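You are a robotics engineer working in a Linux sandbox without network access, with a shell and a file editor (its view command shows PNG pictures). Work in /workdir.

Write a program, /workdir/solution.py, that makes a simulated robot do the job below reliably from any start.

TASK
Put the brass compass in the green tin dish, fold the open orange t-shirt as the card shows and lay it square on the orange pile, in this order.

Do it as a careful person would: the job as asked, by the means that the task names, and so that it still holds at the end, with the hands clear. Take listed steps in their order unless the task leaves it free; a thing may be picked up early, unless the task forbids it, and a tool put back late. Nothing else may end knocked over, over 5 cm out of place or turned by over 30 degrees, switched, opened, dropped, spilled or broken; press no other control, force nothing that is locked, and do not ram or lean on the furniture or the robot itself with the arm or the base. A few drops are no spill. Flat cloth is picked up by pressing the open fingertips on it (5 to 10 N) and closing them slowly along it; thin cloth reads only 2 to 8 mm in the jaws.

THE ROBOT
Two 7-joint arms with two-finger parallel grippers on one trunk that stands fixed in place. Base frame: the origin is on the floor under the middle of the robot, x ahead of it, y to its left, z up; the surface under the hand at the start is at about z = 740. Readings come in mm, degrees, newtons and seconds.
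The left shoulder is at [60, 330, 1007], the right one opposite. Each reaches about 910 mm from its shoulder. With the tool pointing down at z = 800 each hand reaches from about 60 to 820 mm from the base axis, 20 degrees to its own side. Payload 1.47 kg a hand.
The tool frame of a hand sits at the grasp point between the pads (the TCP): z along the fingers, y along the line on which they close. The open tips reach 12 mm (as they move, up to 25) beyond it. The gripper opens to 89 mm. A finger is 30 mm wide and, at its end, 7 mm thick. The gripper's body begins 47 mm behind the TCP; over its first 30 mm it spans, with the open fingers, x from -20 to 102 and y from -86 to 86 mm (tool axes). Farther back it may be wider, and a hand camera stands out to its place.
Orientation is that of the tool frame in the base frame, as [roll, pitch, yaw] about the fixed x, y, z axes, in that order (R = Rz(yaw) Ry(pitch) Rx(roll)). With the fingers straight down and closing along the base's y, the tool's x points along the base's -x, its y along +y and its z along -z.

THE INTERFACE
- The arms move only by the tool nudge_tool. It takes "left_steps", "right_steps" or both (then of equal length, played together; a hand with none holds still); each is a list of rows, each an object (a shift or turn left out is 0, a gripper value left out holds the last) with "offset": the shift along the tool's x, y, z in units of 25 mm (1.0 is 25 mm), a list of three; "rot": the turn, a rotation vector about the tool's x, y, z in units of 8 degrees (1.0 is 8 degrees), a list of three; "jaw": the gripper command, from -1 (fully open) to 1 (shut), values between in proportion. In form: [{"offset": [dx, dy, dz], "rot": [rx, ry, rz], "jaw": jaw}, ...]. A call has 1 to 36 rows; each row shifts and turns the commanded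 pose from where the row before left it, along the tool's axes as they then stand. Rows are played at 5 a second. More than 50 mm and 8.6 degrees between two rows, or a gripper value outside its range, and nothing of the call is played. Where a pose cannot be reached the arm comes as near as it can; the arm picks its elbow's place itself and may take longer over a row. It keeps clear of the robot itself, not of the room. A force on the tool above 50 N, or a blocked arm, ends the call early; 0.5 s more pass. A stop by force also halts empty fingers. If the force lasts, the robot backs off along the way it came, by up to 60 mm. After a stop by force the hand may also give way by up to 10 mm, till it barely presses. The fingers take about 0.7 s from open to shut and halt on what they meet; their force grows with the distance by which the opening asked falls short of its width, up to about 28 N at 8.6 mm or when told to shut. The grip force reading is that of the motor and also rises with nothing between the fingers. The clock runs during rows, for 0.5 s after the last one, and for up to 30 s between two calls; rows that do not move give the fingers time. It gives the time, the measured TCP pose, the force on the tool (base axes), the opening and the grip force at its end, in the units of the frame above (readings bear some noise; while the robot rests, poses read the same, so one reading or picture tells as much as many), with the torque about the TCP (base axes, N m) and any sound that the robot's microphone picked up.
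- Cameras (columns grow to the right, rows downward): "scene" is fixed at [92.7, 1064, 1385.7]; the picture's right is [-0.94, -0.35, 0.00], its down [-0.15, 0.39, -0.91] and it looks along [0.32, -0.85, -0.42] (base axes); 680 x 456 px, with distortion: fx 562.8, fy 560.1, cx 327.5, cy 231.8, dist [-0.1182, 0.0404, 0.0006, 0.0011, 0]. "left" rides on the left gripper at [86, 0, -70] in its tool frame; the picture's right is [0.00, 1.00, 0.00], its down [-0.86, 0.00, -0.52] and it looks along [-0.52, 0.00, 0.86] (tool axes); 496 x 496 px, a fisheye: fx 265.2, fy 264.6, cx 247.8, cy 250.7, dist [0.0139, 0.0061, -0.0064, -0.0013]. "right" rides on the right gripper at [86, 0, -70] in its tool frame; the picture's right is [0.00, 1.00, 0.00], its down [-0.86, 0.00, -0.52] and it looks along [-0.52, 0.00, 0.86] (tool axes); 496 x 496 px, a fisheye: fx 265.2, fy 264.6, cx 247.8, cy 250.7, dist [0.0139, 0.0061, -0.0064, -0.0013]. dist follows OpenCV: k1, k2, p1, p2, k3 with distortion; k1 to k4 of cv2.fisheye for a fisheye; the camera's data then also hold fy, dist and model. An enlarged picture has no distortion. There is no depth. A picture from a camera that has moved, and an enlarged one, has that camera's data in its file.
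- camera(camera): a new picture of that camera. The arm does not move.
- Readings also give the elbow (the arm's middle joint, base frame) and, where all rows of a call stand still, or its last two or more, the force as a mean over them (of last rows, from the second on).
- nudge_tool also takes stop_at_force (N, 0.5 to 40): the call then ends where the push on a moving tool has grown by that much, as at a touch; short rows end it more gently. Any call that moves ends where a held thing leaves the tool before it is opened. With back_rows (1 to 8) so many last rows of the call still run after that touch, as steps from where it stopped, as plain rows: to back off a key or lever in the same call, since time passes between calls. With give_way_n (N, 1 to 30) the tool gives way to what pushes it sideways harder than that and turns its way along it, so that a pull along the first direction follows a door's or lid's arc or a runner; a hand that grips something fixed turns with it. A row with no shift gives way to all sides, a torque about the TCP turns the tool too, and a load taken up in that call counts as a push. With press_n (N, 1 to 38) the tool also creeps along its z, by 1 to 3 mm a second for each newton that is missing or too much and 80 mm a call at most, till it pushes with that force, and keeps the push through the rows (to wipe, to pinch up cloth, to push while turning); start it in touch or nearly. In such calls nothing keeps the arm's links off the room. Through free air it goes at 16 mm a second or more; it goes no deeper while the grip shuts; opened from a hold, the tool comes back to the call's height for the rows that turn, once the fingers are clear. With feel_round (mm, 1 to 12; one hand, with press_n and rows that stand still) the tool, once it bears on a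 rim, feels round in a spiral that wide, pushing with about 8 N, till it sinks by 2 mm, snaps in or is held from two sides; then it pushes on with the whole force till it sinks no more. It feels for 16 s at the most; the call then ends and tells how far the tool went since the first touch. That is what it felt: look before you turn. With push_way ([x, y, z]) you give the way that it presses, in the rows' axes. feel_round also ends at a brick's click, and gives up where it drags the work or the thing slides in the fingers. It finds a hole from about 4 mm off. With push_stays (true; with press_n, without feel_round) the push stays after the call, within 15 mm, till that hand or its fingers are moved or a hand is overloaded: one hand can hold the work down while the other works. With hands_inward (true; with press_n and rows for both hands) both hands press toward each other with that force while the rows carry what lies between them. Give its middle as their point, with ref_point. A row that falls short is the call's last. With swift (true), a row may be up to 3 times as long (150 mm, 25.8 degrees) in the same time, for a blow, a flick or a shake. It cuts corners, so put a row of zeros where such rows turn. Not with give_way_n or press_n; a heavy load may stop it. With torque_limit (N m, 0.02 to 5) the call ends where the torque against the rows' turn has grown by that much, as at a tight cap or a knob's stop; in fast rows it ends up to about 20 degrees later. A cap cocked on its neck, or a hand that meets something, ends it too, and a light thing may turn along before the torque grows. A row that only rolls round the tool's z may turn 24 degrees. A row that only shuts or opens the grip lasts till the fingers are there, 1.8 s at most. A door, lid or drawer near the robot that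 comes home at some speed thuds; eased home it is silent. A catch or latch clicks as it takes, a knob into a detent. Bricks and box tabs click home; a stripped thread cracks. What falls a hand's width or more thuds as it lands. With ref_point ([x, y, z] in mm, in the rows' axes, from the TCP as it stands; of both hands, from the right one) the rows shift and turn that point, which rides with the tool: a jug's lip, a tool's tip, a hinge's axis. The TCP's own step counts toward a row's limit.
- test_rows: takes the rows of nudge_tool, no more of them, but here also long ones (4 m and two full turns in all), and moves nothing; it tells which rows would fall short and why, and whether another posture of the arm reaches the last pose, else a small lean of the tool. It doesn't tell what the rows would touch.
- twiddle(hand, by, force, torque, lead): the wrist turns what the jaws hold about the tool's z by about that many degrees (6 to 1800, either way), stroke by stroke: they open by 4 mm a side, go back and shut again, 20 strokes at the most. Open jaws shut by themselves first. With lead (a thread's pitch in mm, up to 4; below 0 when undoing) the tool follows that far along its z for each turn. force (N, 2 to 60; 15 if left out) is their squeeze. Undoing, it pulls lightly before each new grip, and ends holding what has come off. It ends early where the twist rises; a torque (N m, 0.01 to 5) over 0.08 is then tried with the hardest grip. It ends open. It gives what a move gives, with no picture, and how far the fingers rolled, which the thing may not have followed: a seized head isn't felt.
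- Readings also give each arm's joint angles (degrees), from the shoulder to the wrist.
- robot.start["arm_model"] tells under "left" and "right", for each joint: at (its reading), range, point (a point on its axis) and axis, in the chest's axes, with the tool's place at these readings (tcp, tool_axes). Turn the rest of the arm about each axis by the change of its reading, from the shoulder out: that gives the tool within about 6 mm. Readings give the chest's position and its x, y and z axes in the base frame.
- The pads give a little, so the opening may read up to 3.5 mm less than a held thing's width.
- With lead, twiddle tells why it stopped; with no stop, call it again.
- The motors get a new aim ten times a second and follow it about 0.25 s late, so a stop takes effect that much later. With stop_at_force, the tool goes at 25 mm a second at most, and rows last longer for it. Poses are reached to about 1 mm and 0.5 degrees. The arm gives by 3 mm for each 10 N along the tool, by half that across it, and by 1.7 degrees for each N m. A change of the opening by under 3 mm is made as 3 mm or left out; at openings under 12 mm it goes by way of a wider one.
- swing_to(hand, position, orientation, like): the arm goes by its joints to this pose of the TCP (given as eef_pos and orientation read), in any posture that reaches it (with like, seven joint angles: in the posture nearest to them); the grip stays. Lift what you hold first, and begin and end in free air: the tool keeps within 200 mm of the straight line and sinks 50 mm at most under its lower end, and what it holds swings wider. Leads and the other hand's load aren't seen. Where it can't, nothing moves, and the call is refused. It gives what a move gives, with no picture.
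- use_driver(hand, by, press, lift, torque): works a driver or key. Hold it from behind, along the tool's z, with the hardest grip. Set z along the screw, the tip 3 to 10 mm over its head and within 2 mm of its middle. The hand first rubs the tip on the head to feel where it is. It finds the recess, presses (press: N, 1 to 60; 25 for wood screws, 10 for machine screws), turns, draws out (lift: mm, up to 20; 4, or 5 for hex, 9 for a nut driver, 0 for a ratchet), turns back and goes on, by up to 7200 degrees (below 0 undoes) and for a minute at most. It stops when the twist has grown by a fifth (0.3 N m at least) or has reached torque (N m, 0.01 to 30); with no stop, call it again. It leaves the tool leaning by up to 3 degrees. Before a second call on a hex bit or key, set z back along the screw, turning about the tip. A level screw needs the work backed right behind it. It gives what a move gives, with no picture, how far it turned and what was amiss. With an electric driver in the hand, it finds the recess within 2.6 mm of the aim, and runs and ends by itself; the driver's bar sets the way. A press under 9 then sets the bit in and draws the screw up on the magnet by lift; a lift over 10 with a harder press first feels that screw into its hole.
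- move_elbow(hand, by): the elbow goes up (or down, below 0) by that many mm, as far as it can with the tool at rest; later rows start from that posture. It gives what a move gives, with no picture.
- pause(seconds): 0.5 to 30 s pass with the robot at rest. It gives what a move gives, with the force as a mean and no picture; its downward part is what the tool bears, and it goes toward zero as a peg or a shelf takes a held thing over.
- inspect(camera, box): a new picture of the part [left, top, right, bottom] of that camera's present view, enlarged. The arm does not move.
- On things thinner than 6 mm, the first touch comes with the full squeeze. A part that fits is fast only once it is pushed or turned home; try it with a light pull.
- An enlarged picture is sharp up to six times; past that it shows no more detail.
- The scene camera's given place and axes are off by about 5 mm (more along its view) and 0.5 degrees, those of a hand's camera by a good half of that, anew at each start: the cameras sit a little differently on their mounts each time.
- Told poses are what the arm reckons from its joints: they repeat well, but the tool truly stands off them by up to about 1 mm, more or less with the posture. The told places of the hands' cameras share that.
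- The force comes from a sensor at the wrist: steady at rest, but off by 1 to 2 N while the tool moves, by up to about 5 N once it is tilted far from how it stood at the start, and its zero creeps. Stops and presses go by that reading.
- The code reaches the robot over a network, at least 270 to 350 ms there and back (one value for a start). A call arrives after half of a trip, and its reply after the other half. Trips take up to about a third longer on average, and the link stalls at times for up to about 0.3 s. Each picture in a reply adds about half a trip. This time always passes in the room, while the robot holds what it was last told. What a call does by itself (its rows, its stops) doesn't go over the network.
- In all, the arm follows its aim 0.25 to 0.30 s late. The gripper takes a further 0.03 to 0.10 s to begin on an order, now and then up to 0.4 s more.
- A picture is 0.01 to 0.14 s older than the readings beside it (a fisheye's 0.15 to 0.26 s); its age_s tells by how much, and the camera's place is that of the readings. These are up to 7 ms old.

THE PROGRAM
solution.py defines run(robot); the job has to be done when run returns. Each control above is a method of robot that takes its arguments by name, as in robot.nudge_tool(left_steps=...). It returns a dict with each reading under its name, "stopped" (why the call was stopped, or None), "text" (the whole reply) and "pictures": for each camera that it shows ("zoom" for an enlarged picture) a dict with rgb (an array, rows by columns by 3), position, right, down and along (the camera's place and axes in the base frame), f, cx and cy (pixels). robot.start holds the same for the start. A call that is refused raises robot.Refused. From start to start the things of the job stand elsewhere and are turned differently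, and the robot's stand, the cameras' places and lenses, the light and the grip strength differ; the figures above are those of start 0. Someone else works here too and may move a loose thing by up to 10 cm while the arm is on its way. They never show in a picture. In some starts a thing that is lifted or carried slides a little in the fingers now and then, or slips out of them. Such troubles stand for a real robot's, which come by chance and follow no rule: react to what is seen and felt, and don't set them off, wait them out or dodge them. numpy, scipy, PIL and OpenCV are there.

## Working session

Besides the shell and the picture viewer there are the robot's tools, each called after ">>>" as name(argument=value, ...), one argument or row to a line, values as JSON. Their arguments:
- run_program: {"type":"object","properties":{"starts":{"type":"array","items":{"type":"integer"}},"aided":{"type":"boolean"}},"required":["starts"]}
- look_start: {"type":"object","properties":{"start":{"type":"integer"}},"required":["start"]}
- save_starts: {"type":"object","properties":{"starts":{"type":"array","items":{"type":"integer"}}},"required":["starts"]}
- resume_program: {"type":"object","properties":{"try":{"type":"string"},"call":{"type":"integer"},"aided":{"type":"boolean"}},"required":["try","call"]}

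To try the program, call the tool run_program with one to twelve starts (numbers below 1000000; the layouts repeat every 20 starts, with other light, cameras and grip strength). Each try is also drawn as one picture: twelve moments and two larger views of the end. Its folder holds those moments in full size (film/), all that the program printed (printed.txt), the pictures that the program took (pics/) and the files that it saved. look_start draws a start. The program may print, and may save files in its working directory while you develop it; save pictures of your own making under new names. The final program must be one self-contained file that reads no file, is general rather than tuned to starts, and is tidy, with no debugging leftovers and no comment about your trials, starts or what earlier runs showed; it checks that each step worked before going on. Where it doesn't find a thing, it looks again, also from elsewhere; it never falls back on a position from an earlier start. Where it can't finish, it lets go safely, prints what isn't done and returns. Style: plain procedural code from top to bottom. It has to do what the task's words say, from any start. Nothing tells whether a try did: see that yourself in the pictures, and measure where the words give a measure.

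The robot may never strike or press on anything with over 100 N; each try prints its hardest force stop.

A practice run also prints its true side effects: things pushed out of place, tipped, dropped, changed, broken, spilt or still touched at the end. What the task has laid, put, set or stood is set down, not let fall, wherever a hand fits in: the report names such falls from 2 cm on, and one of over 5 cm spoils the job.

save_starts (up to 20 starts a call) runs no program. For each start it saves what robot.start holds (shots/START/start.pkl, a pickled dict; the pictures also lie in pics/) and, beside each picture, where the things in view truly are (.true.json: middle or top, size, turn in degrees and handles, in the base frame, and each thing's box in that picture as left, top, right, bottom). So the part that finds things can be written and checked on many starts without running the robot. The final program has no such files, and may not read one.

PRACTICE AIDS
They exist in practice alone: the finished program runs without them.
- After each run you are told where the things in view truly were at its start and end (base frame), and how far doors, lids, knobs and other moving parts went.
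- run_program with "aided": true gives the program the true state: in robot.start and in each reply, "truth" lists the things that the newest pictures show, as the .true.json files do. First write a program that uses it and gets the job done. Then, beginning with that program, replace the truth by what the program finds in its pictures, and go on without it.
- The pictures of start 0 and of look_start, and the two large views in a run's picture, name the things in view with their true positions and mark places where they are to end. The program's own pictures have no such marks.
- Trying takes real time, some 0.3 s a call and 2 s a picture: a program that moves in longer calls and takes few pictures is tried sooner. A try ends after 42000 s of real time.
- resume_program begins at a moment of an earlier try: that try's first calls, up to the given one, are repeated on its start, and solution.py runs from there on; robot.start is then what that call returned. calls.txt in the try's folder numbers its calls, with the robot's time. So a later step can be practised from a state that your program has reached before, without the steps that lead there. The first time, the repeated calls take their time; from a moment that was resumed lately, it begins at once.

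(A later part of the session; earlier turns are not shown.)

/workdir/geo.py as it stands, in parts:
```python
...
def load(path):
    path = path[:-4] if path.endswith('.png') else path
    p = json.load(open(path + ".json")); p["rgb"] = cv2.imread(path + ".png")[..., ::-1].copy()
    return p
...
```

```bash
cd /workdir && ls; ls exp; cat exp/v3.py; cat fl.py; cat rect.py; ls old/src_015; diff old/src_015/d_job.py src/d_job.py | head -300
```

```text
data.py
dur.py
exp
fl.py
geo.py
ik.py
meas.py
mk.sh
multi.py
old
ov.py
pics
rect.py
runs
sheet.py
shots
solution.py
src
start0
strip.py
strips.py
t1.py
t10.py
t11.py
t2.py
t3.py
t4.py
t5.py
t6.py
t7.py
t8.py
t9.py
view
d1.py
e1.py
e2.py
e3.py
e4.py
f.py
lib.py
r1.py
v1.py
v2.py
v3.py
v4.py
v5.py
v6.py
def variant(robot,k):
    global CROSS_GRIPS,CROSS_PULL,tool,fold_onto_pile,check_stack
    import sys
    m=k%4; vh=(52,60,68,68)[m]; roll=(0,4,5,0)[m]
    log("VARIANT vh",vh,"roll",roll,"iron"*(m==3))
    CROSS_GRIPS={"left":(vh,270),"right":(-vh,90)}
    if roll: CROSS_PULL=0.5
    old=tool
    def t(yaw,spin=0,lean=0):
        if sys._getframe(1).f_code.co_name=="through" and spin in (270,90):
            return turn("z",yaw)@turn("y",-lean)@turn("x",-roll if spin==270 else roll)@old(0,spin)
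        return old(yaw,spin,lean)
    tool=t
    if m==3:
        f=fold_onto_pile
        def g(robot,strip,*a):
            take_stance(robot,"left","across")
            for u in (390,30):
                def P(z):
                    pts={h:at(strip,u,76*SIDES[h],z) for h in SIDES}; l=lean_to_reach(pts.items(),strip[2])
                    return {h:[(pts[h],old(strip[2],CROSS_GRIPS[h][1],l),16)] for h in SIDES}
                _move(robot,P(800)); _move(robot,P(748)); grip(robot,SIDES,[16]*4,press_n=15); _move(robot,P(800))
            return f(robot,strip,*a)
        fold_onto_pile=g
    if k<4:
        c=check_stack
        def cs(robot,pile,top):
            try: c(robot,pile,top)
            except Unfinished as e: print(e)
            for u,v in ((40,0),):
                _move(robot,{"right":[(at(pile,u,v,top+60),old(pile[2]),50),(at(pile,u,v,top+30),old(pile[2]),50)]}); grip(robot,["right"],[50]*4,press_n=8); rise(robot,["right"],top+100,50)
            snap(robot,pile); log("PATTED",robot.truth["orange t-shirt"]["top_z"])
        check_stack=cs
import sys,re,warnings; warnings.simplefilter('ignore')
from rect import *
def blob(im,core_box):
    im=im.astype(float); o=im[...,1]/(im[...,0]+1); core=np.median(o[core_box]); bg=np.median(np.r_[o[200:500,:12].ravel(),o[200:500,-12:].ravel()])
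    m=((o<(core+min(max(bg,core+.2),.9))/2)&(im[...,0]>70)).astype(np.uint8); m=cv2.morphologyEx(m,cv2.MORPH_OPEN,np.ones((7,7)))
    n,lab,st,_=cv2.connectedComponentsWithStats(m); return (lab==np.bincount(lab[core_box].ravel()).argmax())
def one(d):
    k=int(d.split('start')[1]); t=pile_of(k); L=open(d+'/log.txt').read()
    if 'PILE' not in L: return
    s=.5; F=blob(plane(load(end_view(d)),t['centre'],t['yaw']+90,797,170,135,s),np.s_[280:400,130:160])
    def row(u): j=np.nonzero(F[int((170-u)/s)])[0]; return (135-j.min()*s,135-j.max()*s) if len(j) else (0,0)
    R=np.array([row(u) for u in range(-80,100,4)]); 
    p=np.array(re.findall(r'locate t-shirt with its sides in \[(.*?)\]',L)[-1].split(),float)
    ov=[f for f in sorted(glob.glob(d+'/pics/*_left.png')) if load(f)['position'][2]>1140 and abs(load(f)['position'][1]-210)<15 and not os.path.basename(f).startswith('000')]
    G=blob(plane(load(ov[-1]),np.r_[p[:2],0]+Rz(p[2])@[220,0,0],p[2],747,230,110,s),np.s_[600:700,150:250])
    W=[G[int((450-u)/s)].nonzero()[0] for u in (30,215,400)]; W=[(w.max()-w.min())*s for w in W]
    c=re.findall(r'shirt t-shirt with its sides in top \S+ corners (.*?) neck',L); c=np.array(eval(c[-1]))[:,1] if c else [np.nan]*4
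    var=re.findall(r'VARIANT (.*)',L)
    return [k,R[:,0].max(),R[:,1].min(),R[:,0].max()-R[:,1].min(),R[0,0]-R[0,1],R[:,0].max()-R[0,0],R[0,1]-R[:,1].min(),*W,*c],var[0] if var else ''
print('   k    L    R Wmax Wfol  flL  flR | strip hem mid col | hemL hemR slv1 slv2')
for b in sys.argv[1:]:
    A=[r for r in map(one,runs(int(b))) if r]
    for r,v in sorted(A,key=lambda a:a[1]): print(' '.join('%4.0f'%x for x in r),v)
    print('b%s med'%b,' '.join('%4.0f'%x for x in np.nanmedian([r for r,_ in A],0)[1:]))
import sys,glob,os,json,cv2,numpy as np
from geo import *
def Rz(a):
    a=np.radians(a); return np.array([[np.cos(a),-np.sin(a),0],[np.sin(a),np.cos(a),0],[0,0,1]])
def pile_of(k):
    T=json.load(open(f'shots/{k%20}/pics/000_scene.true.json'))['things']
    return max([t for t in T if t['name']=='folded orange t-shirt'],key=lambda t:t['centre'][2])
def plane(pic,c,yaw,z,hu,hv,s):
    U,V=np.meshgrid(np.arange(hu,-hu,-s),np.arange(hv,-hv,-s),indexing='ij')
    P=np.stack([U,V,0*U],-1)@Rz(yaw).T+[c[0],c[1],z]
    u,v=project(pic,P)
    return cv2.remap(pic['rgb'],u.astype(np.float32),v.astype(np.float32),cv2.INTER_CUBIC)
def grid(ims,n):
    ims=ims+[0*ims[0]]*(-len(ims)%n)
    return np.vstack([np.hstack(ims[i:i+n]) for i in range(0,len(ims),n)])
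def runs(b): return sorted([d for d in glob.glob(f'runs/{b:03d}_*') if len(glob.glob(d+'/pics/*.png'))>3],key=lambda s:int(s.split('start')[1]))
def end_view(d):
    import re
    L=open(d+'/log.txt').read() if os.path.exists(d+'/log.txt') else None
    fs=sorted(glob.glob(d+'/pics/*.png')); z=[i for i,f in enumerate(fs) if 'zoom' in f]
    z=[i for i in z if i+1<len(fs)]
    if z: return fs[z[-1]+1]
    t=pile_of(int(d.split('start')[1])); R=[f for f in fs if 'right' in f][-3:]
    return min(R,key=lambda f:np.linalg.norm(np.array(load(f)['position'])-[t['centre'][0]-86,t['centre'][1],1135]))
if __name__=="__main__":
    ims=[]
    for d in runs(int(sys.argv[1])):
        k=int(d.split('start')[1]); t=pile_of(k); fs=sorted(glob.glob(d+"/pics/*_right.png"))
        for i in sys.argv[2].split(','):
            s=.8; im=plane(load(end_view(d)),t['centre'],t['yaw']+90,795,160,130,s)
            cv2.rectangle(im,(int((130-94.5)/s),int((160-114.5)/s)),(int((130+94.5)/s),int((160+114.5)/s)),(0,0,255),1)
            cv2.putText(im,str(k),(5,20),0,.7,(0,0,255),2); ims.append(im)
    save('view/a.jpg',grid(ims,6))
a_head.py
b_see.py
c_move.py
d_job.py
dev.py
14,15c14,17
<             if pile is not None and dish is not None:
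<                 compass = locate_compass(picture, look, pile, 0.4 * pile + 0.6 * dish, within)
---
>             if pile is None or dish is None:
>                 continue
>             for near, reach in ((dish, 35), (0.4 * pile + 0.6 * dish, within)):
>                 compass = locate_compass(picture, look, pile, near, reach)
54c56
<     blocked = touch_down(robot, "right", compass[3] + 2, 74)
---
>     blocked = touch_down(robot, ["right"], compass[3] + 2, 74)
76c78
<         touch_down(robot, "right", TABLE, 0)
---
>         touch_down(robot, ["right"], TABLE, 0)
98c100
<     felt = touch_down(robot, "right", expected - 25, 0)
---
>     felt = touch_down(robot, ["right"], expected - 25, 0)
110,112c112,114
< # Where each hand pinches: u, v and the tool's spin. For the side folds, v counts from the fold line.
< SIDE_GRIPS = {"left": (402, 4, 0), "right": (20, 0, -180)}
< CROSS_GRIPS = {"left": (FOLD_U - 2, 69, 270), "right": (FOLD_U + 2, -69, 90)}
---
> # Where each hand pinches: (u, spin of the tool) on a side fold, (u, v, spin) on the cross fold.
> SIDE_GRIPS = {"left": (402, 0), "right": (20, -180)}
> CROSS_GRIPS = {"left": (FOLD_U - 2, FOLD_V - 14, 270), "right": (FOLD_U + 2, 14 - FOLD_V, 90)}
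114,115c116,117
< PRESS = 7
< CROSS_PULL, CROSS_OVER, CROSS_END, CROSS_OPEN, CROSS_SWEEP, CROSS_LOW = 2, 55, -83, 24, 35, 18
---
> GATHERED = 3                      # the opening to which they close on it, less than its thickness
> PRESS = 6.5                       # N
119c121
<     return all(gap(hand) > 2.3 for hand in SIDES)
---
>     return all(2.3 < gap(hand) < 15 for hand in SIDES)
150,151c152
<     grip(robot, grips, [bite] * 4 + [0], press_n=PRESS)
<     if both_hold():
---
>     if grip(robot, grips, [bite] * 4 + [GATHERED] * 2, press_n=PRESS) and both_hold():
177c178
<     grips = {hand: (u, line + v, spin, lean if hand == "left" else 0) for hand, (u, v, spin) in SIDE_GRIPS.items()}
---
>     grips = {hand: (u, line, spin, lean if hand == "left" else 0) for hand, (u, spin) in SIDE_GRIPS.items()}
184c185
<         return {hand: [(at(place, u, v + SIDE_GRIPS[hand][1], TABLE + 2 + z), rotation, opening)
---
>         return {hand: [(at(place, u, v, TABLE + 2 + z), rotation, opening)
211c212
<     Tells whether the hands got hold of it."""
---
>     Gives the pile's place, or None if the hands got no hold of the strip."""
216,217c217,218
<         return False
<     held = {hand: own(strip, tip(hand))[1] + CROSS_PULL * SIDES[hand] for hand in grips}
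---
>         return None
>     taut = {hand: own(strip, tip(hand))[1] + 2 * SIDES[hand] for hand in grips}
219c220,221
<     def through(*points):
---
>     def carry(place, points, step, opening=0):
>         """Take the fold through these (u, height over the pile) of a place."""
221,222c223,224
<         for place, u, z, opening in points:
<             tips = [(hand, at(place, u, v, z)) for hand, v in held.items()]
---
>         for u, z in points:
>             tips = [(hand, at(place, u, v, pile_top + z)) for hand, v in taut.items()]
226,236c228,246
<         return paths
< 
<     hang = FOLD_U - CROSS_BITE / 2 + 5
<     start, end, low = 114 + CROSS_OVER, CROSS_END, pile_top + CROSS_LOW
<     move(robot, through((strip, FOLD_U, pile_top + hang + 15, 0)), step=20)
<     move(robot, through((pile, start, pile_top + hang + 15, 0), (pile, start, pile_top + hang, 0)), step=22)
<     move(robot, through((pile, start - 90, pile_top + hang - 45, 0), (pile, end + 20, low + 16, 0),
<                         (pile, end, low, 0)), step=18)
<     move(robot, through(*[(pile, end, low, CROSS_OPEN)] * 3, (pile, end - CROSS_SWEEP, low + 4, CROSS_OPEN)), step=10)
<     move(robot, through((pile, end - CROSS_SWEEP, low + 55, CROSS_OPEN), (pile, 0, pile_top + 180, CROSS_OPEN)))
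<     return True
---
>         if not move(robot, paths, step=step):
>             raise Unfinished("the hands were held up with the t-shirt")
>         if opening == 0 and not both_hold():
>             raise Unfinished("the t-shirt slipped from the fingers")
> 
>     # The hanging ends meet the pile at its collar end, and the fold is drawn on to the other end.
>     hang = FOLD_U - CROSS_BITE / 2 + 7
>     start, end, low = 169, -86, 18
>     carry(strip, [(FOLD_U, hang + 15)], 20)
>     for _ in range(3):
>         carry(pile, [(start, hang + 15), (start, hang)], 22)
>         seen = locate(photo(robot, "right"), PILE, pile, 125)
>         if seen is None or np.linalg.norm(seen[:2] - pile[:2]) < 15:
>             break
>         pile = seen
>     carry(pile, [(start - 90, hang - 45), (end + 20, low + 16), (end, low)], 18)
>     carry(pile, [(end, low)] * 3 + [(end - 35, low + 4)], 10, opening=24)
>     carry(pile, [(end - 35, low + 55), (0, 180)], 40, opening=24)
>     return pile
244c254
<         laid = fold_onto_pile(robot, strip, overview, pile, pile_top)
---
>         laid_on = fold_onto_pile(robot, strip, overview, pile, pile_top)
247c257
<         if laid:
---
>         if laid_on is not None:
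249c259
<             return pile
---
>             return laid_on
254c264
<     """Measure the laid shirt's outline against the pile's."""
---
>     """Measure the laid shirt against the pile: its edges, what sticks out, and its print."""
257,265c267,279
<         points, normals, offsets = edge_offsets([picture], PILE, pile, z, 30)
<         sides = [offsets[normals @ direction > 0.7] for direction in ((1, 0), (-1, 0), (0, 1), (0, -1))]
<         if all(np.isfinite(side).sum() > 8 for side in sides):
<             worst = max(abs(np.nanmedian(side)) for side in sides)
<             if worst > 15:
<                 raise Unfinished(f"an edge of the folded t-shirt is {worst:.0f} mm off the pile's")
<             if print_middle(picture, pile, (-100, 20), z) is None:
<                 raise Unfinished("the folded t-shirt does not show its front on top")
<             return
---
>         sides = overhangs(picture, pile, z)
>         if min(len(side) for side in sides) < 8:
>             continue
>         off = max(abs(np.median(side)) for side in sides)
>         out = max(np.percentile(side, 90) - np.median(side) for side in sides)
>         middle = print_middle(picture, pile, (-110, 20), z)
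>         if off > 25:
>             raise Unfinished(f"an edge of the folded t-shirt is {off:.0f} mm off the pile's")
>         if out > 15:
>             raise Unfinished(f"part of the folded t-shirt sticks out by {out:.0f} mm")
>         if middle is None or abs(middle[1]) > 25:
>             raise Unfinished("the folded t-shirt's front does not lie square on top")
>         return
272a287,290
>     holding = [hand for hand in SIDES if 1 < gap(hand) < 55 and readings[hand + "_gripper_force"] > 2]
>     if holding:
>         touch_down(robot, holding, TABLE + 5, 0)
>         grip(robot, holding, [max(map(gap, holding)) + 15] * 2)
274,276d291
<         if 1 < gap(hand) < 55 and readings[hand + "_gripper_force"] > 2:
<             touch_down(robot, hand, TABLE + 5, 0)
<             grip(robot, [hand], [gap(hand) + 15] * 2)
282c297,298
<     left_to_do = ["put the compass in the dish", "fold the t-shirt and lay it square on the pile"]
---
>     compass_job, shirt_job = "put the compass in the dish", "fold the t-shirt and lay it square on the pile"
>     left_to_do = [compass_job, shirt_job]
285c301
<         left_to_do.pop(0)
---
>         left_to_do = [shirt_job]
288a305,308
>         left_to_do = [compass_job]
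>         _, dish, compass, _ = look_at_right_side(robot, pile)
>         if not lies_in_dish(compass, dish):
>             raise Unfinished("it no longer lies there")
```

```bash
cd /workdir && python fl.py 13 14 15 17 18 2>&1 | cut -c1-110; python rect.py 18 0; cp view/a.jpg view/b18.jpg; python rect.py 13 0; cp view/a.jpg view/b13.jpg
```

```text
   k    L    R Wmax Wfol  flL  flR | strip hem mid col | hemL hemR slv1 slv2
  40  110  -92  202  179   21    2  176  175  176  nan  nan  nan  nan 
  41  108  -94  202  182   20    0  177  176  176  nan  nan  nan  nan 
  42  104  -95  198  167   18   14  173  170  168  nan  nan  nan  nan 
  43  106  -96  202  173   18   12  172  171  172  nan  nan  nan  nan 
  44  100  -96  196  178   12    6  176  175  172  nan  nan  nan  nan 
  45   98 -104  201  179   14    8  174  174  179  nan  nan  nan  nan 
  46  110  -99  209  180   22    7  174  172  174  nan  nan  nan  nan 
  47   98  -88  187  177    7    3  179  178  182  nan  nan  nan  nan 
  48   98  -94  193  173   15    5  169  173  174  nan  nan  nan  nan 
  49  102  -92  194  173   14    8  174  172  172  nan  nan  nan  nan 
  50  100  -90  190  176   12    2  184  177  172  nan  nan  nan  nan 
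  51   94  -88  182  172    6    4  172  171  170  nan  nan  nan  nan 
b13 med  102  -94  197  177   14    6  174  174  173  nan  nan  nan  nan
  52  123  -84  206  174   30    2  172  171  170   13  -24   67  -35 vh 52 roll 0 
  56  122  -82  204  172   26    6  170  169  171   15  -17   68  -27 vh 52 roll 0 
  53   88 -108  196  176    8   12  172  175  174   16  -18   61  -34 vh 60 roll 4 
  57  104  -92  196  168   17   12  171  170  170   20   -3   72  -21 vh 60 roll 4 
  61  108 -102  210  169   26   15  175  175  176   18  -17   71  -42 vh 60 roll 4 
  55  100  -94  195  174   12    9  178  178  180   32  -17   61  -38 vh 68 roll 0 iron
  59   98  -94  192  175    9    8  178  175  175   19  -17   66  -35 vh 68 roll 0 iron
  60  103  -94  198  178   16    4  177  174  168   25  -18   67  -44 vh 68 roll 0 iron
  63   95 -102  196  174   14    9  172  167  170   20  -20   69  -27 vh 68 roll 0 iron
  54   92  -97  190  169   13    8  174  170  170   21  -19   68  -39 vh 68 roll 5 
  58  103  -90  193  173   19    1  172  169  172   20  -17   67  -28 vh 68 roll 5 
  62  100  -97  198  174   14   10  176  174  175   23  -18   70  -22 vh 68 roll 5 
b14 med  102  -94  196  174   14    8  173  172  172   20  -18   68  -34
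  65  100 -100  200  174   18    8  167  168  172   14   -8   72  -20 bite 50 press 10
  73  106 -103  209  170   22   18  171  172  172   17  -15   69  -27 bite 50 press 10
  64  109  -94  202  171   26    6  173  169  170   18   -5   80  -33 bite 50 press 6
  68  102  -90  192  170   20    4  166  166  168   19  -13   70  -17 bite 50 press 6
  71  124 -112  236  183   36   17  171  172  179   13  -23   11  -39 bite 58 press 10
  75  102  -94  196  172   21    4  170  170  171   20  -16   69  -33 bite 58 press 10
  66   99 -103  202  176   12   14  168  170  178   13   -9   70  -45 bite 58 press 6
  70   98 -105  204  172   14   18  171  170  174   21  -10   68  -23 bite 58 press 6
b15 med  102 -102  202  172   20   11  170  170  172   18  -12   70  -30
  76  108  -90  198  172   19    8  168  170  173  nan  nan  nan  nan A
  80  108  -97  206  172   22   12  166  164  169  nan  nan  nan  nan A
  84  105 -104  208  170   21   18  170  165  168  nan  nan  nan  nan A
  77  104 -114  219  180   19   20  166  167  168  nan  nan  nan  nan B
  81  108 -100  208  177   25    6  169  167  170  nan  nan  nan  nan B
  85  105  -98  202  172   18   12  170  168  169  nan  nan  nan  nan B
  78  114  -96  209  170   28   12  169  167  170  nan  nan  nan  nan C
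  82  104  -98  203  170   18   15  170  170  171  nan  nan  nan  nan C
  86   92  -92  184  166   10   10  168  167  166  nan  nan  nan  nan C
  79  117  -86  204  170   29    4  164  164  168  nan  nan  nan  nan E
  83   98  -90  188  164   12   12  172  169  165  nan  nan  nan  nan E
  87   92 -104  196  174    9   13  170  166  166  nan  nan  nan  nan E
b17 med  105  -97  203  171   19   12  169  167  169  nan  nan  nan  nan
  88  102  -97  198  174   18    7  174  172  172  nan  nan  nan  nan V 84 in 14
  92  106  -96  202  186   16    0  180  182  183  nan  nan  nan  nan V 84 in 14
  96  108 -102  210  177   14   18  178  176  182  nan  nan  nan  nan V 84 in 14
  89  102  -96  198  172   20    7  175  171  173  nan  nan  nan  nan V 84 in 8
  93  112 -102  214  175   24   14  170  169  169  nan  nan  nan  nan V 84 in 8
  97  106 -103  208  182   18    8  172  168  170  nan  nan  nan  nan V 84 in 8
  90  102 -104  206  175   15   16  182  174  170  nan  nan  nan  nan V 87 in 14
  94  116  -90  205  178   22    4  173  172  175  nan  nan  nan  nan V 87 in 14
  98  108  -97  205  174   16   14  180  174  174  nan  nan  nan  nan V 87 in 14
  91  106 -110  216  186   15   16  170  178  180  nan  nan  nan  nan V 87 in 8
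  95  109 -106  214  182   19   14  182  178  180  nan  nan  nan  nan V 87 in 8
  99  116  -99  215  183   21   11  180  177  183  nan  nan  nan  nan V 87 in 8
b18 med  107 -100  208  178   18   12  177  174  174  nan  nan  nan  nan
```

View /workdir/view/b18.jpg

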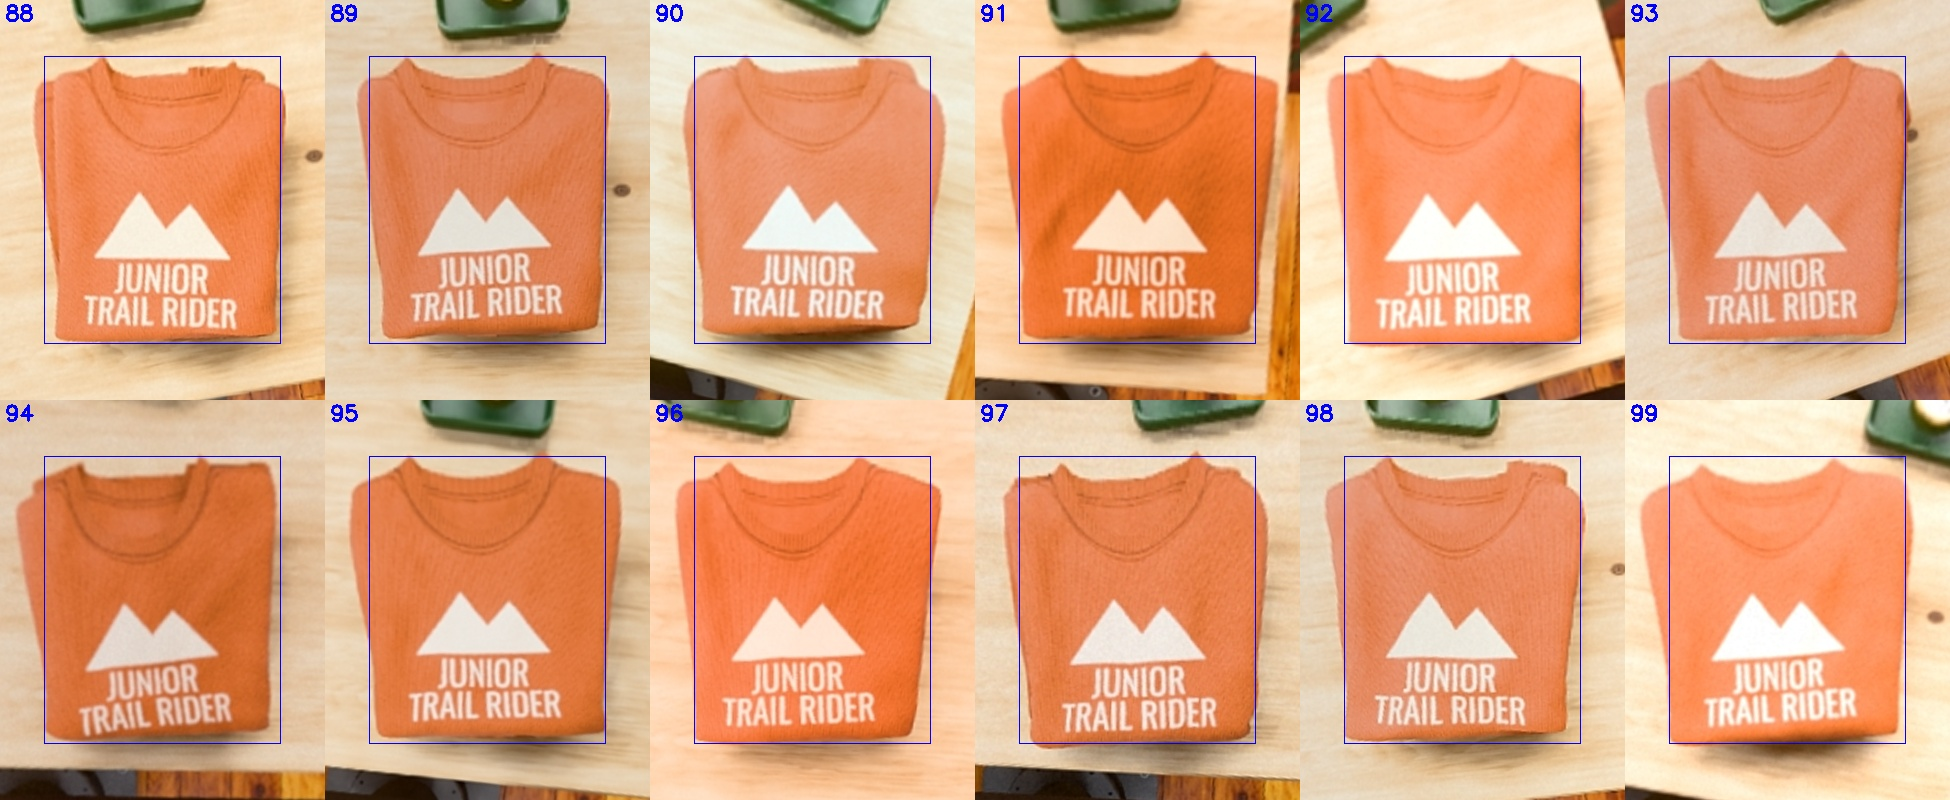

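View /workdir/view/b13.jpg

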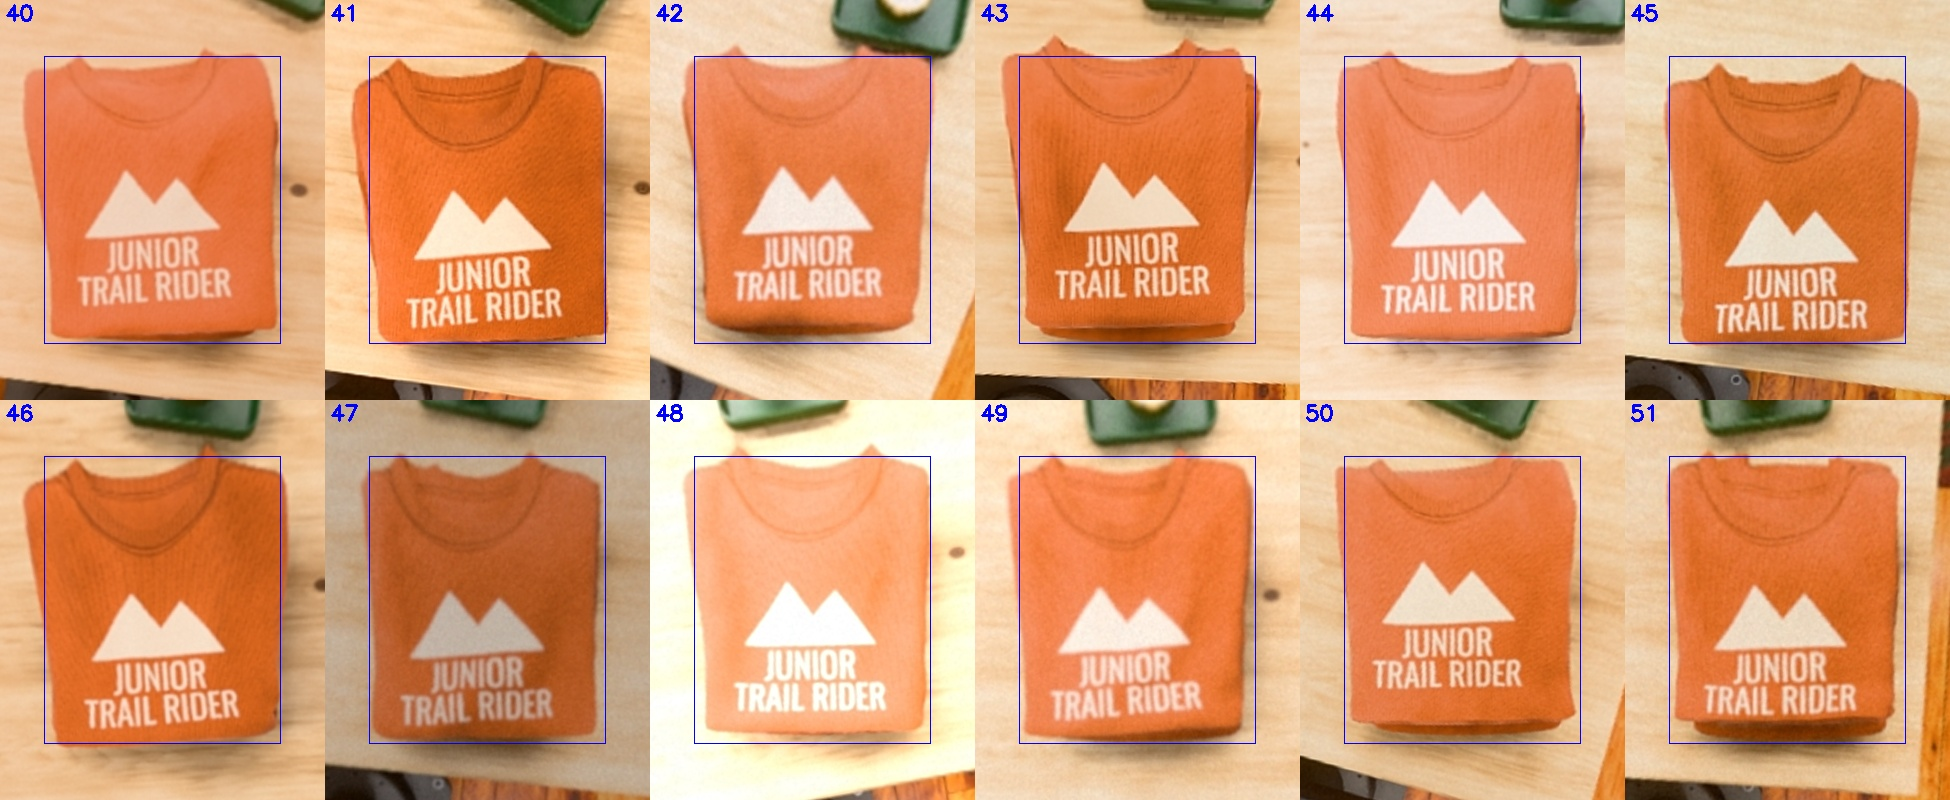

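```bash
cd /workdir && cat exp/v2.py exp/v4.py; for d in runs/013_*; do echo $d $(grep VARIANT $d/log.txt); done; grep -A22 "pinch_line" runs/018_start88/log.txt | tail -34 | cut -c1-220
```

```text
def variant(robot,k):
    global CROSS_BITE,CROSS_GRIPS,CROSS_SWEEP,CROSS_OVER
    if k in (2,3): CROSS_BITE=40
    if k in (4,5): CROSS_BITE=60
    if k in (6,7): CROSS_GRIPS={"left":(62,270),"right":(-62,90)}
    if k in (10,11): CROSS_SWEEP=5
def variant(robot,k):
    global CROSS_BITE,fold_onto_pile
    m=k%4; CROSS_BITE=(50,50,58,58)[m]; press=(6,10,6,10)[m]
    log("VARIANT bite",CROSS_BITE,"press",press)
    f=fold_onto_pile
    def g(*a):
        global PRESS
        PRESS=press; return f(*a)
    fold_onto_pile=g
runs/013_start40
runs/013_start41
runs/013_start42
runs/013_start43
runs/013_start44
runs/013_start45
runs/013_start46
runs/013_start47
runs/013_start48
runs/013_start49
runs/013_start50
runs/013_start51
51 find/views/move t=106.2 real=1579 | l [ 420  212 1081] [-180    0  180] F[0 0 0] gap 88.3 g 0 | r [ 376  -65 1045] [-180    0  -90] F[0 0 0] gap 88.8 g 0
52 find/views/photo camera {'camera': 'right'}
   locate pile [ 427.5 -158.6   -9.6]
53 fold_and_stack/fold_onto_pile/take_stance t=113.0 real=1600 | l [480 300 945] [180   0  90] F[0 0 0] gap 88.3 g 0 | r [ 376  -64 1045] [-180    0  -90] F[0 0 0] gap 88.8 g 0
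54 fold_onto_pile/pinch_line/move t=115.4 real=1607 | l [501 231 863] [-180    0   97] F[0 0 0] gap 49.6 g 0 | r [521  91 863] [180   0 -83] F[0 0 0] gap 49.6 g 0
55 fold_onto_pile/pinch_line/photo camera {'camera': 'left'}
56 fold_onto_pile/pinch_line/photo camera {'camera': 'right'}
   fit 2 [-1.3  0.2  0.2] [1.83 0.87]
   fit 3 [-0.4  0.1  0.1] [2.83 0.91]
57 fold_onto_pile/pinch_line/move t=118.1 real=1637 | l [500 230 775] [-180    0   97] F[0 0 0] gap 49.6 g 0 | r [522  93 776] [-180    0  -83] F[0 0 0] gap 49.6 g 0
58 fold_onto_pile/pinch_line/grip t=121.5 real=1839 | l [501 229 770] [180   0  97] F[0 0 6] gap 6.4 g 19 | r [524  94 770] [-179    0  -83] F[-1  1  7] gap 7.1 g 19
59 fold_onto_pile/pinch_line/move t=122.7 real=1900 | l [500 230 794] [180   0  97] F[0 0 0] gap 6.0 g 17 | r [522  92 792] [-180    0  -83] F[0 0 0] gap 7.1 g 18
60 fold_onto_pile/carry/move t=126.2 real=2037 | l [ 504  232 1023] [-180    0   97] F[ 0 -1  0] gap 6.0 g 17 | r [ 520   90 1024] [180   0 -83] F[0 1 0] gap 7.1 g 18
61 fold_onto_pile/carry/move t=129.7 real=2177 | l [ 578  -33 1022] [171   0  85] F[0 0 0] gap 6.0 g 17 | r [ 565 -175 1023] [-171    0  -95] F[0 2 0] gap 7.1 g 18
62 fold_onto_pile/carry/move t=131.6 real=2264 | l [ 600 -116 1009] [169   0  80] F[ 0 -1 -1] gap 6.0 g 16 | r [ 578 -257 1009] [-169    0 -100] F[ 1  1 -1] gap 7.1 g 18
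63 fold_and_stack/fold_onto_pile/photo camera {'camera': 'right'}
   HANG [[164, 50, 777], [165, -25, 775], [153, 8, 849], [177, -42, 884], [200, -2, 799], [168, 71, 984], [169, -72, 984]]
   locate pile [ 430.7 -158.2   -9.6]
64 fold_onto_pile/carry/move t=135.7 real=2486 | l [426 -87 884] [180   0  81] F[0 0 0] gap 6.0 g 17 | r [ 401 -226  885] [-180    0  -99] F[0 0 0] gap 7.1 g 17
65 fold_onto_pile/carry/move t=137.7 real=2696 | l [355 -74 824] [-180    0   80] F[ 0 -1  0] gap 6.0 g 16 | r [ 331 -215  824] [-180    0 -100] F[1 1 1] gap 7.1 g 18
66 fold_onto_pile/carry/move t=140.1 real=2869 | l [320 -68 827] [-180    0   81] F[0 0 0] gap 23.9 g 0 | r [ 296 -209  827] [ 180    0 -100] F[0 0 0] gap 23.9 g 0
67 fold_onto_pile/carry/move t=142.4 real=2921 | l [438 -88 987] [180   0  80] F[0 0 0] gap 23.9 g 0 | r [ 415 -230  987] [-180    0 -100] F[0 0 0] gap 23.9 g 0
68 fold_and_stack/rise/move t=143.8 real=2925 | l [439 -88 986] [180   0  80] F[0 0 0] gap 88.8 g 0 | r [ 415 -230  986] [-180    0 -100] F[0 0 0] gap 88.8 g 0
69 run/fold_and_stack/take_stance t=150.7 real=2947 | l [ 420  200 1080] [-180    0 -180] F[0 0 0] gap 88.8 g 0 | r [ 415 -230  986] [-180    0 -100] F[0 0 0] gap 88.8 g 0
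70 run/fold_and_stack/take_stance t=157.1 real=2969 | l [ 420  200 1080] [-180    0 -180] F[0 0 0] gap 88.8 g 0 | r [ 400 -180 1045] [180   0 180] F[0 0 0] gap 88.8 g 0
71 run/check_stack/snap inspect {'camera': 'scene', 'box': [218, 229, 431, 372]}
   final top 813.0 pile_top 780.6 pile [ 427.5 -158.6   -9.6] centre [-9.  2.] corners [[106.0, 59.0], [107.0, -29.0], [37.0, 11.0], [15.0, -43.0]] neck [96.  1.]
   PILE 427.5 -158.6 -9.6 780.6
72 check_stack/views/move t=158.7 real=2975 | l [ 420  200 1080] [-180    0 -180] F[0 0 0] gap 88.8 g 0 | r [ 428 -158 1066] [180   0 180] F[0 0 0] gap 88.8 g 0
73 check_stack/views/photo camera {'camera': 'right'}
74 look_at_right_side/views/move t=160.5 real=2983 | l [ 420  200 1080] [-180    0 -180] F[0 0 0] gap 88.8 g 0 | r [ 399 -180 1044] [180   0 180] F[0 0 0] gap 88.8 g 0
75 look_at_right_side/views/photo camera {'camera': 'right'}
   locate dish [ 6.496e+02 -1.676e+02  4.000e-01]
   locate compass [ 613.2 -169.2   -0.8]
```

```bash
cd /workdir && ls runs/018_start88 runs/018_start88/film | head -40; python - <<'E'
import json
T=json.load(open('shots/8/pics/000_scene.true.json'))
for t in T['things']:
    if 'shirt' in t['name']: print(json.dumps(t)[:900])
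E
cat meas.py; python meas.py 18
```

```text
runs/018_start88:
calls.txt
film
film.png
log.txt
pics
printed.txt
solution.py

runs/018_start88/film:
00_0s.png
01_13s.png
02_25s.png
03_38s.png
04_50s.png
05_63s.png
06_86s.png
07_101s.png
08_113s.png
09_130s.png
10_151s.png
11_161s.png
{"name": "orange t-shirt", "centre": [521.0, 216.0, 742.0], "corners": [[271.0, 353.0, 742.0], [312.0, 22.0, 742.0], [666.0, -21.0, 743.0], [604.0, 481.0, 743.0]], "top_z": 748.0, "own_corners": [[271.0, 353.0, 742.0], [312.0, 22.0, 742.0], [666.0, -21.0, 743.0], [604.0, 481.0, 743.0]], "lies_open": 1.0, "neck": [722.0, 241.0, 742.0], "box": [176, 210, 433, 313]}
{"name": "folded orange t-shirt", "centre": [424.0, -157.0, 771.0], "size": [189.0, 229.0, 21.0], "yaw": -100.0, "tilt": 0, "foot_top_z": [761.0, 782.0], "box": [231, 305, 409, 392]}
{"name": "folded orange t-shirt", "centre": [433.0, -159.0, 750.0], "size": [189.0, 229.0, 21.0], "yaw": -102.0, "tilt": 0, "foot_top_z": [738.0, 762.0], "box": [236, 328, 410, 401]}
# meas.py BATCH [idx]: outline of the finished shirt in the true top-pile frame, from the last right picture
import sys,re
from rect import *
def measure(d,idx=-1):
    k=int(d.split('start')[1]); t=pile_of(k); f=end_view(d)
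    s=.5; im=plane(load(f),t['centre'],t['yaw']+90,797,170,150,s).astype(float)
    o=(im[...,1]/(im[...,0]+1)); core=np.median(o[280:400,140:170]); bg=np.median(np.r_[o[200:500,:20].ravel(),o[200:500,-20:].ravel()])
    m=((o<(core+min(bg,.9))/2)&(im[...,0]>70)).astype(np.uint8); m=cv2.morphologyEx(m,cv2.MORPH_OPEN,np.ones((5,5)))
    m[600:]=0
    n,lab,st,_=cv2.connectedComponentsWithStats(m); big=(lab==1+st[1:,4].argmax()).astype(np.uint8)
    c=max(cv2.findContours(big,cv2.RETR_EXTERNAL,cv2.CHAIN_APPROX_NONE)[0],key=cv2.contourArea); F=np.zeros_like(big); cv2.drawContours(F,[c],0,1,-1)
    def row(u): j=np.nonzero(F[int((170-u)/s)])[0]; return (150-j.min()*s,150-j.max()*s) if len(j) else (np.nan,np.nan)
    def col(v): i=np.nonzero(F[:,int((150-v)/s)])[0]; return 170-i.min()*s,170-i.max()*s
    W=cv2.erode(F,np.ones((13,13)))&(1-big); i,j=np.nonzero(W); P=np.c_[170-i*s,150-j*s]
    # angle of the print from its row profile
    best=max(np.arange(-10,10,.25),key=lambda a:(np.histogram(P@[np.cos(np.radians(a)),np.sin(np.radians(a))],np.arange(-130,100,1.0))[0].astype(float)**2).sum())
    A,B,C=row(80),row(0),row(-80); L=open(d+'/log.txt').read() if os.path.exists(d+'/log.txt') else ''
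    g=re.findall(r'final top (\S+)',L); var=re.findall(r'VARIANT (.*)',L)
    return [k,*A,*B,*C,A[0]-A[1],C[0]-C[1],col(70)[0],col(-70)[0],col(0)[0],col(45)[1],col(-45)[1],*P.mean(0),best,float(g[0]) if g else 0],var
if __name__=="__main__":
    print('start  L80  R80   L0   R0 L-80 R-80 Wcol Wfol farL farR farM nrL  nrR  pr_u pr_v  ang  top')
    R=[]
    for d in runs(int(sys.argv[1])):
        try: r,var=measure(d,int(sys.argv[2]) if len(sys.argv)>2 else -1)
        except Exception as e: print(d,'fail',e); continue
        R.append(r); print(' '.join('%4.0f'%x if i!=16 else '%4.1f'%x for i,x in enumerate(r)),*var)
    print('mean',' '.join('%4.0f'%x if i!=15 else '%4.1f'%x for i,x in enumerate(np.mean(R,0)[1:]))); print('sd  ',' '.join('%4.1f'%x for x in np.std(R,0)[1:]))
start  L80  R80   L0   R0 L-80 R-80 Wcol Wfol farL farR farM nrL  nrR  pr_u pr_v  ang  top
  88  100  -96   94  -94   84  -90  197  174  102  104   99 -114 -112  -54   -0 -1.0  813 V 84 in 14
  89  102  -96   94  -92   83  -89  198  172  108  103   97 -108 -110  -48    2  4.0  812 V 84 in 8
  90  100  -98   96  -98   88  -88  197  175  104  110  102 -109 -110  -49    3 -1.5  812 V 87 in 14
  91  104 -110   98 -102   92  -94  214  186  101  104   98 -108 -109  -51   -2 -0.8  814 V 87 in 8
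  92  106  -96   98  -96   90  -96  202  185  111  100   95 -116 -116  -56    8  2.5  815 V 84 in 14
  93  111  -95   98  -92   87  -88  206  175  104  104   96 -112 -108  -53    6  2.8  818 V 84 in 8
  94  106  -89  106  -86   92  -85  196  178  106  108   98 -111 -108  -58    8  6.0  822 V 87 in 14
  95  108 -104  102  -98   90  -92  212  182  107  102   98 -108 -111  -51    2  0.8  815 V 87 in 8
  96  107 -102  102  -92   94  -83  208  177  106  100   94 -114 -112  -55   11  2.5  812 V 84 in 14
  97  106  -98   99 -100   87  -95  203  182  100  104   96 -116 -114  -58   -2  2.2  815 V 84 in 8
  98  108  -93   98  -90   92  -82  200  174  105  107   96 -112 -110  -54   10 -0.5  811 V 87 in 14
  99  112  -96  106  -96   95  -88  208  183  105  100   94 -116 -115  -53    7  4.2  811 V 87 in 8
mean  106  -98   99  -95   89  -89  203  178  105  104   97 -112 -111  -53    4  1.8  814
sd    3.6  5.3  3.7  4.6  3.7  4.3  5.9  4.6  3.0  3.1  2.3  3.0  2.5  3.1  4.2  2.3  3.1
```

```bash
cd /workdir && for d in runs/015_start{64,68,65,73,75}; do echo $d; grep -E "BEFORE|PINCHED|HANG|LAID|final top" $d/log.txt | tail -5 | cut -c1-200; done; for d in runs/018_*; do grep -E "HANG" $d/log.txt | cut -c1-150; grep -o "corners.*" $d/log.txt | tail -1; done
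```

```text
runs/015_start64
   BEFORE [[3, 18, 741], [0, -5, 742], [342, 80, 741], [339, -33, 745], [430, -4, 742], [275, 136, 920], [82, -176, 1020]]
   PINCHED [[28, 25, 742], [25, -2, 741], [321, 77, 741], [311, -36, 745], [404, -10, 742], [221, 69, 770], [225, -69, 769]]
   HANG [[155, 46, 782], [162, -27, 773], [166, 40, 855], [179, -42, 858], [196, -14, 798], [170, 69, 984], [170, -71, 985]]
   LAID [[101, 58, 792], [111, -21, 797], [35, 49, 792], [44, -40, 795], [104, -12, 795], [-83, 71, 799], [-81, -70, 797]]
   final top 815.0 pile_top 780.8 pile [ 381.6 -121.8   -1.2] centre [-6.  3.] corners [[101.0, 58.0], [112.0, -21.0], [35.0, 49.0], [42.0, -39.0]] neck [100. -11.]
runs/015_start68
   BEFORE [[2, 19, 742], [4, -13, 742], [346, 70, 741], [337, -17, 745], [430, 9, 742], [214, 140, 920], [66, -206, 1020]]
   PINCHED [[26, 26, 742], [30, -17, 741], [328, 69, 741], [318, -17, 745], [409, 13, 742], [220, 71, 769], [224, -67, 766]]
   HANG [[171, 51, 772], [158, -19, 786], [150, 11, 845], [175, -29, 877], [202, 3, 795], [167, 71, 981], [168, -71, 983]]
   LAID [[110, 60, 787], [99, -23, 792], [48, 15, 787], [25, -25, 794], [106, 8, 786], [-84, 71, 800], [-82, -71, 797]]
   final top 816.0 pile_top 779.9 pile [ 422.2 -157.9   -9.5] centre [-6.  2.] corners [[111.0, 60.0], [99.0, -23.0], [47.0, 15.0], [22.0, -26.0]] neck [101.   9.]
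runs/015_start65
   BEFORE [[5, 14, 742], [7, -8, 742], [350, 72, 742], [339, -20, 745], [432, 9, 742], [217, 167, 920], [4, -295, 1020]]
   PINCHED [[31, 19, 742], [34, -8, 741], [331, 74, 742], [321, -18, 745], [413, 14, 742], [222, 70, 765], [226, -69, 763]]
   HANG [[162, 39, 782], [155, -43, 776], [175, 34, 842], [176, -38, 854], [202, 12, 795], [169, 72, 984], [169, -71, 981]]
   LAID [[101, 43, 795], [107, -50, 797], [55, 32, 789], [46, -42, 795], [106, 7, 793], [-83, 71, 799], [-84, -71, 799]]
   final top 826.0 pile_top 780.3 pile [ 400.4 -266.7    6.8] centre [-3.  2.] corners [[101.0, 46.0], [107.0, -50.0], [55.0, 32.0], [46.0, -41.0]] neck [104.   9.]
runs/015_start73
   BEFORE [[-5, 17, 742], [-3, -15, 742], [337, 69, 741], [339, -27, 746], [425, 5, 742], [211, 139, 920], [78, -166, 1020]]
   PINCHED [[19, 19, 742], [22, -14, 742], [318, 66, 741], [315, -30, 745], [404, -3, 742], [218, 68, 767], [223, -69, 763]]
   HANG [[167, 27, 776], [166, -36, 773], [156, 5, 853], [178, -30, 858], [200, -5, 801], [169, 70, 983], [169, -71, 985]]
   LAID [[108, 33, 796], [114, -42, 791], [36, 11, 788], [41, -30, 793], [101, -5, 793], [-82, 70, 799], [-83, -71, 800]]
   final top 814.0 pile_top 780.8 pile [ 427.4 -123.   -19.8] centre [-6.  5.] corners [[109.0, 35.0], [114.0, -42.0], [36.0, 11.0], [41.0, -30.0]] neck [91.  4.]
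runs/015_start75
   BEFORE [[-1, 20, 742], [-2, -16, 742], [333, 69, 746], [342, -33, 745], [427, 3, 742], [260, 132, 920], [26, -211, 1021]]
   PINCHED [[27, 24, 742], [27, -13, 742], [308, 68, 748], [318, -32, 745], [400, 7, 742], [221, 69, 766], [225, -68, 765]]
   HANG [[164, 55, 778], [160, -9, 777], [153, 15, 859], [171, -34, 872], [198, 10, 801], [170, 70, 981], [170, -71, 980]]
   LAID [[105, 62, 791], [104, -11, 792], [28, 15, 787], [24, -35, 793], [96, 9, 790], [-83, 71, 800], [-82, -69, 800]]
   final top 813.0 pile_top 781.4 pile [ 359.7 -149.     6.4] centre [-11.   7.] corners [[105.0, 63.0], [104.0, -11.0], [28.0, 15.0], [22.0, -36.0]] neck [89. 13.]
   HANG [[164, 50, 777], [165, -25, 775], [153, 8, 849], [177, -42, 884], [200, -2, 799], [168, 71, 984], [169, -72, 984]]
corners [[106.0, 59.0], [107.0, -29.0], [37.0, 11.0], [15.0, -43.0]] neck [96.  1.]
   HANG [[160, 59, 778], [160, -39, 779], [158, 24, 844], [182, -42, 863], [199, 10, 796], [168, 78, 986], [169, -80, 984]]
corners [[104.0, 65.0], [104.0, -42.0], [40.0, 27.0], [36.0, -46.0]] neck [99. 14.]
   HANG [[163, 65, 777], [164, -50, 773], [169, 25, 855], [177, -51, 861], [198, 3, 799], [168, 74, 985], [169, -76, 984]]
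corners [[107.0, 74.0], [113.0, -49.0], [38.0, 27.0], [40.0, -51.0]] neck [99.  2.]
   HANG [[168, 56, 785], [165, -26, 778], [159, 15, 843], [190, -20, 850], [198, 5, 795], [169, 81, 985], [169, -81, 983]]
corners [[99.0, 58.0], [103.0, -38.0], [49.0, 19.0], [48.0, -25.0]] neck [103.  -1.]
   HANG [[163, 38, 783], [161, -40, 786], [156, 4, 854], [176, -33, 861], [197, 10, 792], [168, 71, 983], [169, -73, 983]]
corners [[100.0, 43.0], [97.0, -41.0], [33.0, 6.0], [32.0, -33.0]] neck [99. 14.]
   HANG [[161, 46, 780], [163, -48, 779], [174, 28, 842], [178, -36, 849], [203, 5, 794], [168, 77, 984], [169, -78, 984]]
corners [[103.0, 55.0], [105.0, -50.0], [51.0, 30.0], [49.0, -36.0]] neck [99.  6.]
   HANG [[163, 48, 772], [165, -30, 775], [154, 14, 839], [186, -37, 852], [187, 5, 796], [169, 75, 982], [169, -75, 983]]
corners [[108.0, 60.0], [108.0, -35.0], [32.0, 20.0], [38.0, -32.0]] neck [93. 12.]
   HANG [[161, 61, 778], [161, -42, 785], [165, 30, 850], [178, -23, 846], [197, 10, 793], [169, 80, 984], [170, -82, 984]]
corners [[105.0, 65.0], [97.0, -39.0], [40.0, 34.0], [51.0, -22.0]] neck [99. 12.]
   HANG [[168, 58, 776], [165, -53, 779], [171, 18, 837], [183, -39, 855], [201, 7, 795], [169, 73, 982], [170, -72, 984]]
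corners [[105.0, 66.0], [100.0, -55.0], [52.0, 21.0], [44.0, -38.0]] neck [99. 10.]
   HANG [[165, 62, 776], [167, -23, 778], [160, 25, 837], [182, -39, 852], [196, 7, 794], [168, 77, 983], [170, -79, 983]]
corners [[106.0, 68.0], [103.0, -23.0], [55.0, 25.0], [44.0, -39.0]] neck [99.  8.]
   HANG [[163, 43, 781], [160, -50, 772], [157, 21, 858], [180, -38, 856], [200, -1, 798], [169, 74, 985], [169, -75, 984]]
corners [[102.0, 54.0], [111.0, -54.0], [28.0, 33.0], [44.0, -37.0]] neck [98.  2.]
   HANG [[158, 45, 786], [156, -51, 783], [163, 25, 843], [182, -35, 853], [194, 4, 793], [169, 81, 984], [169, -82, 984]]
corners [[96.0, 58.0], [101.0, -57.0], [53.0, 24.0], [45.0, -28.0]] neck [99. 12.]
```

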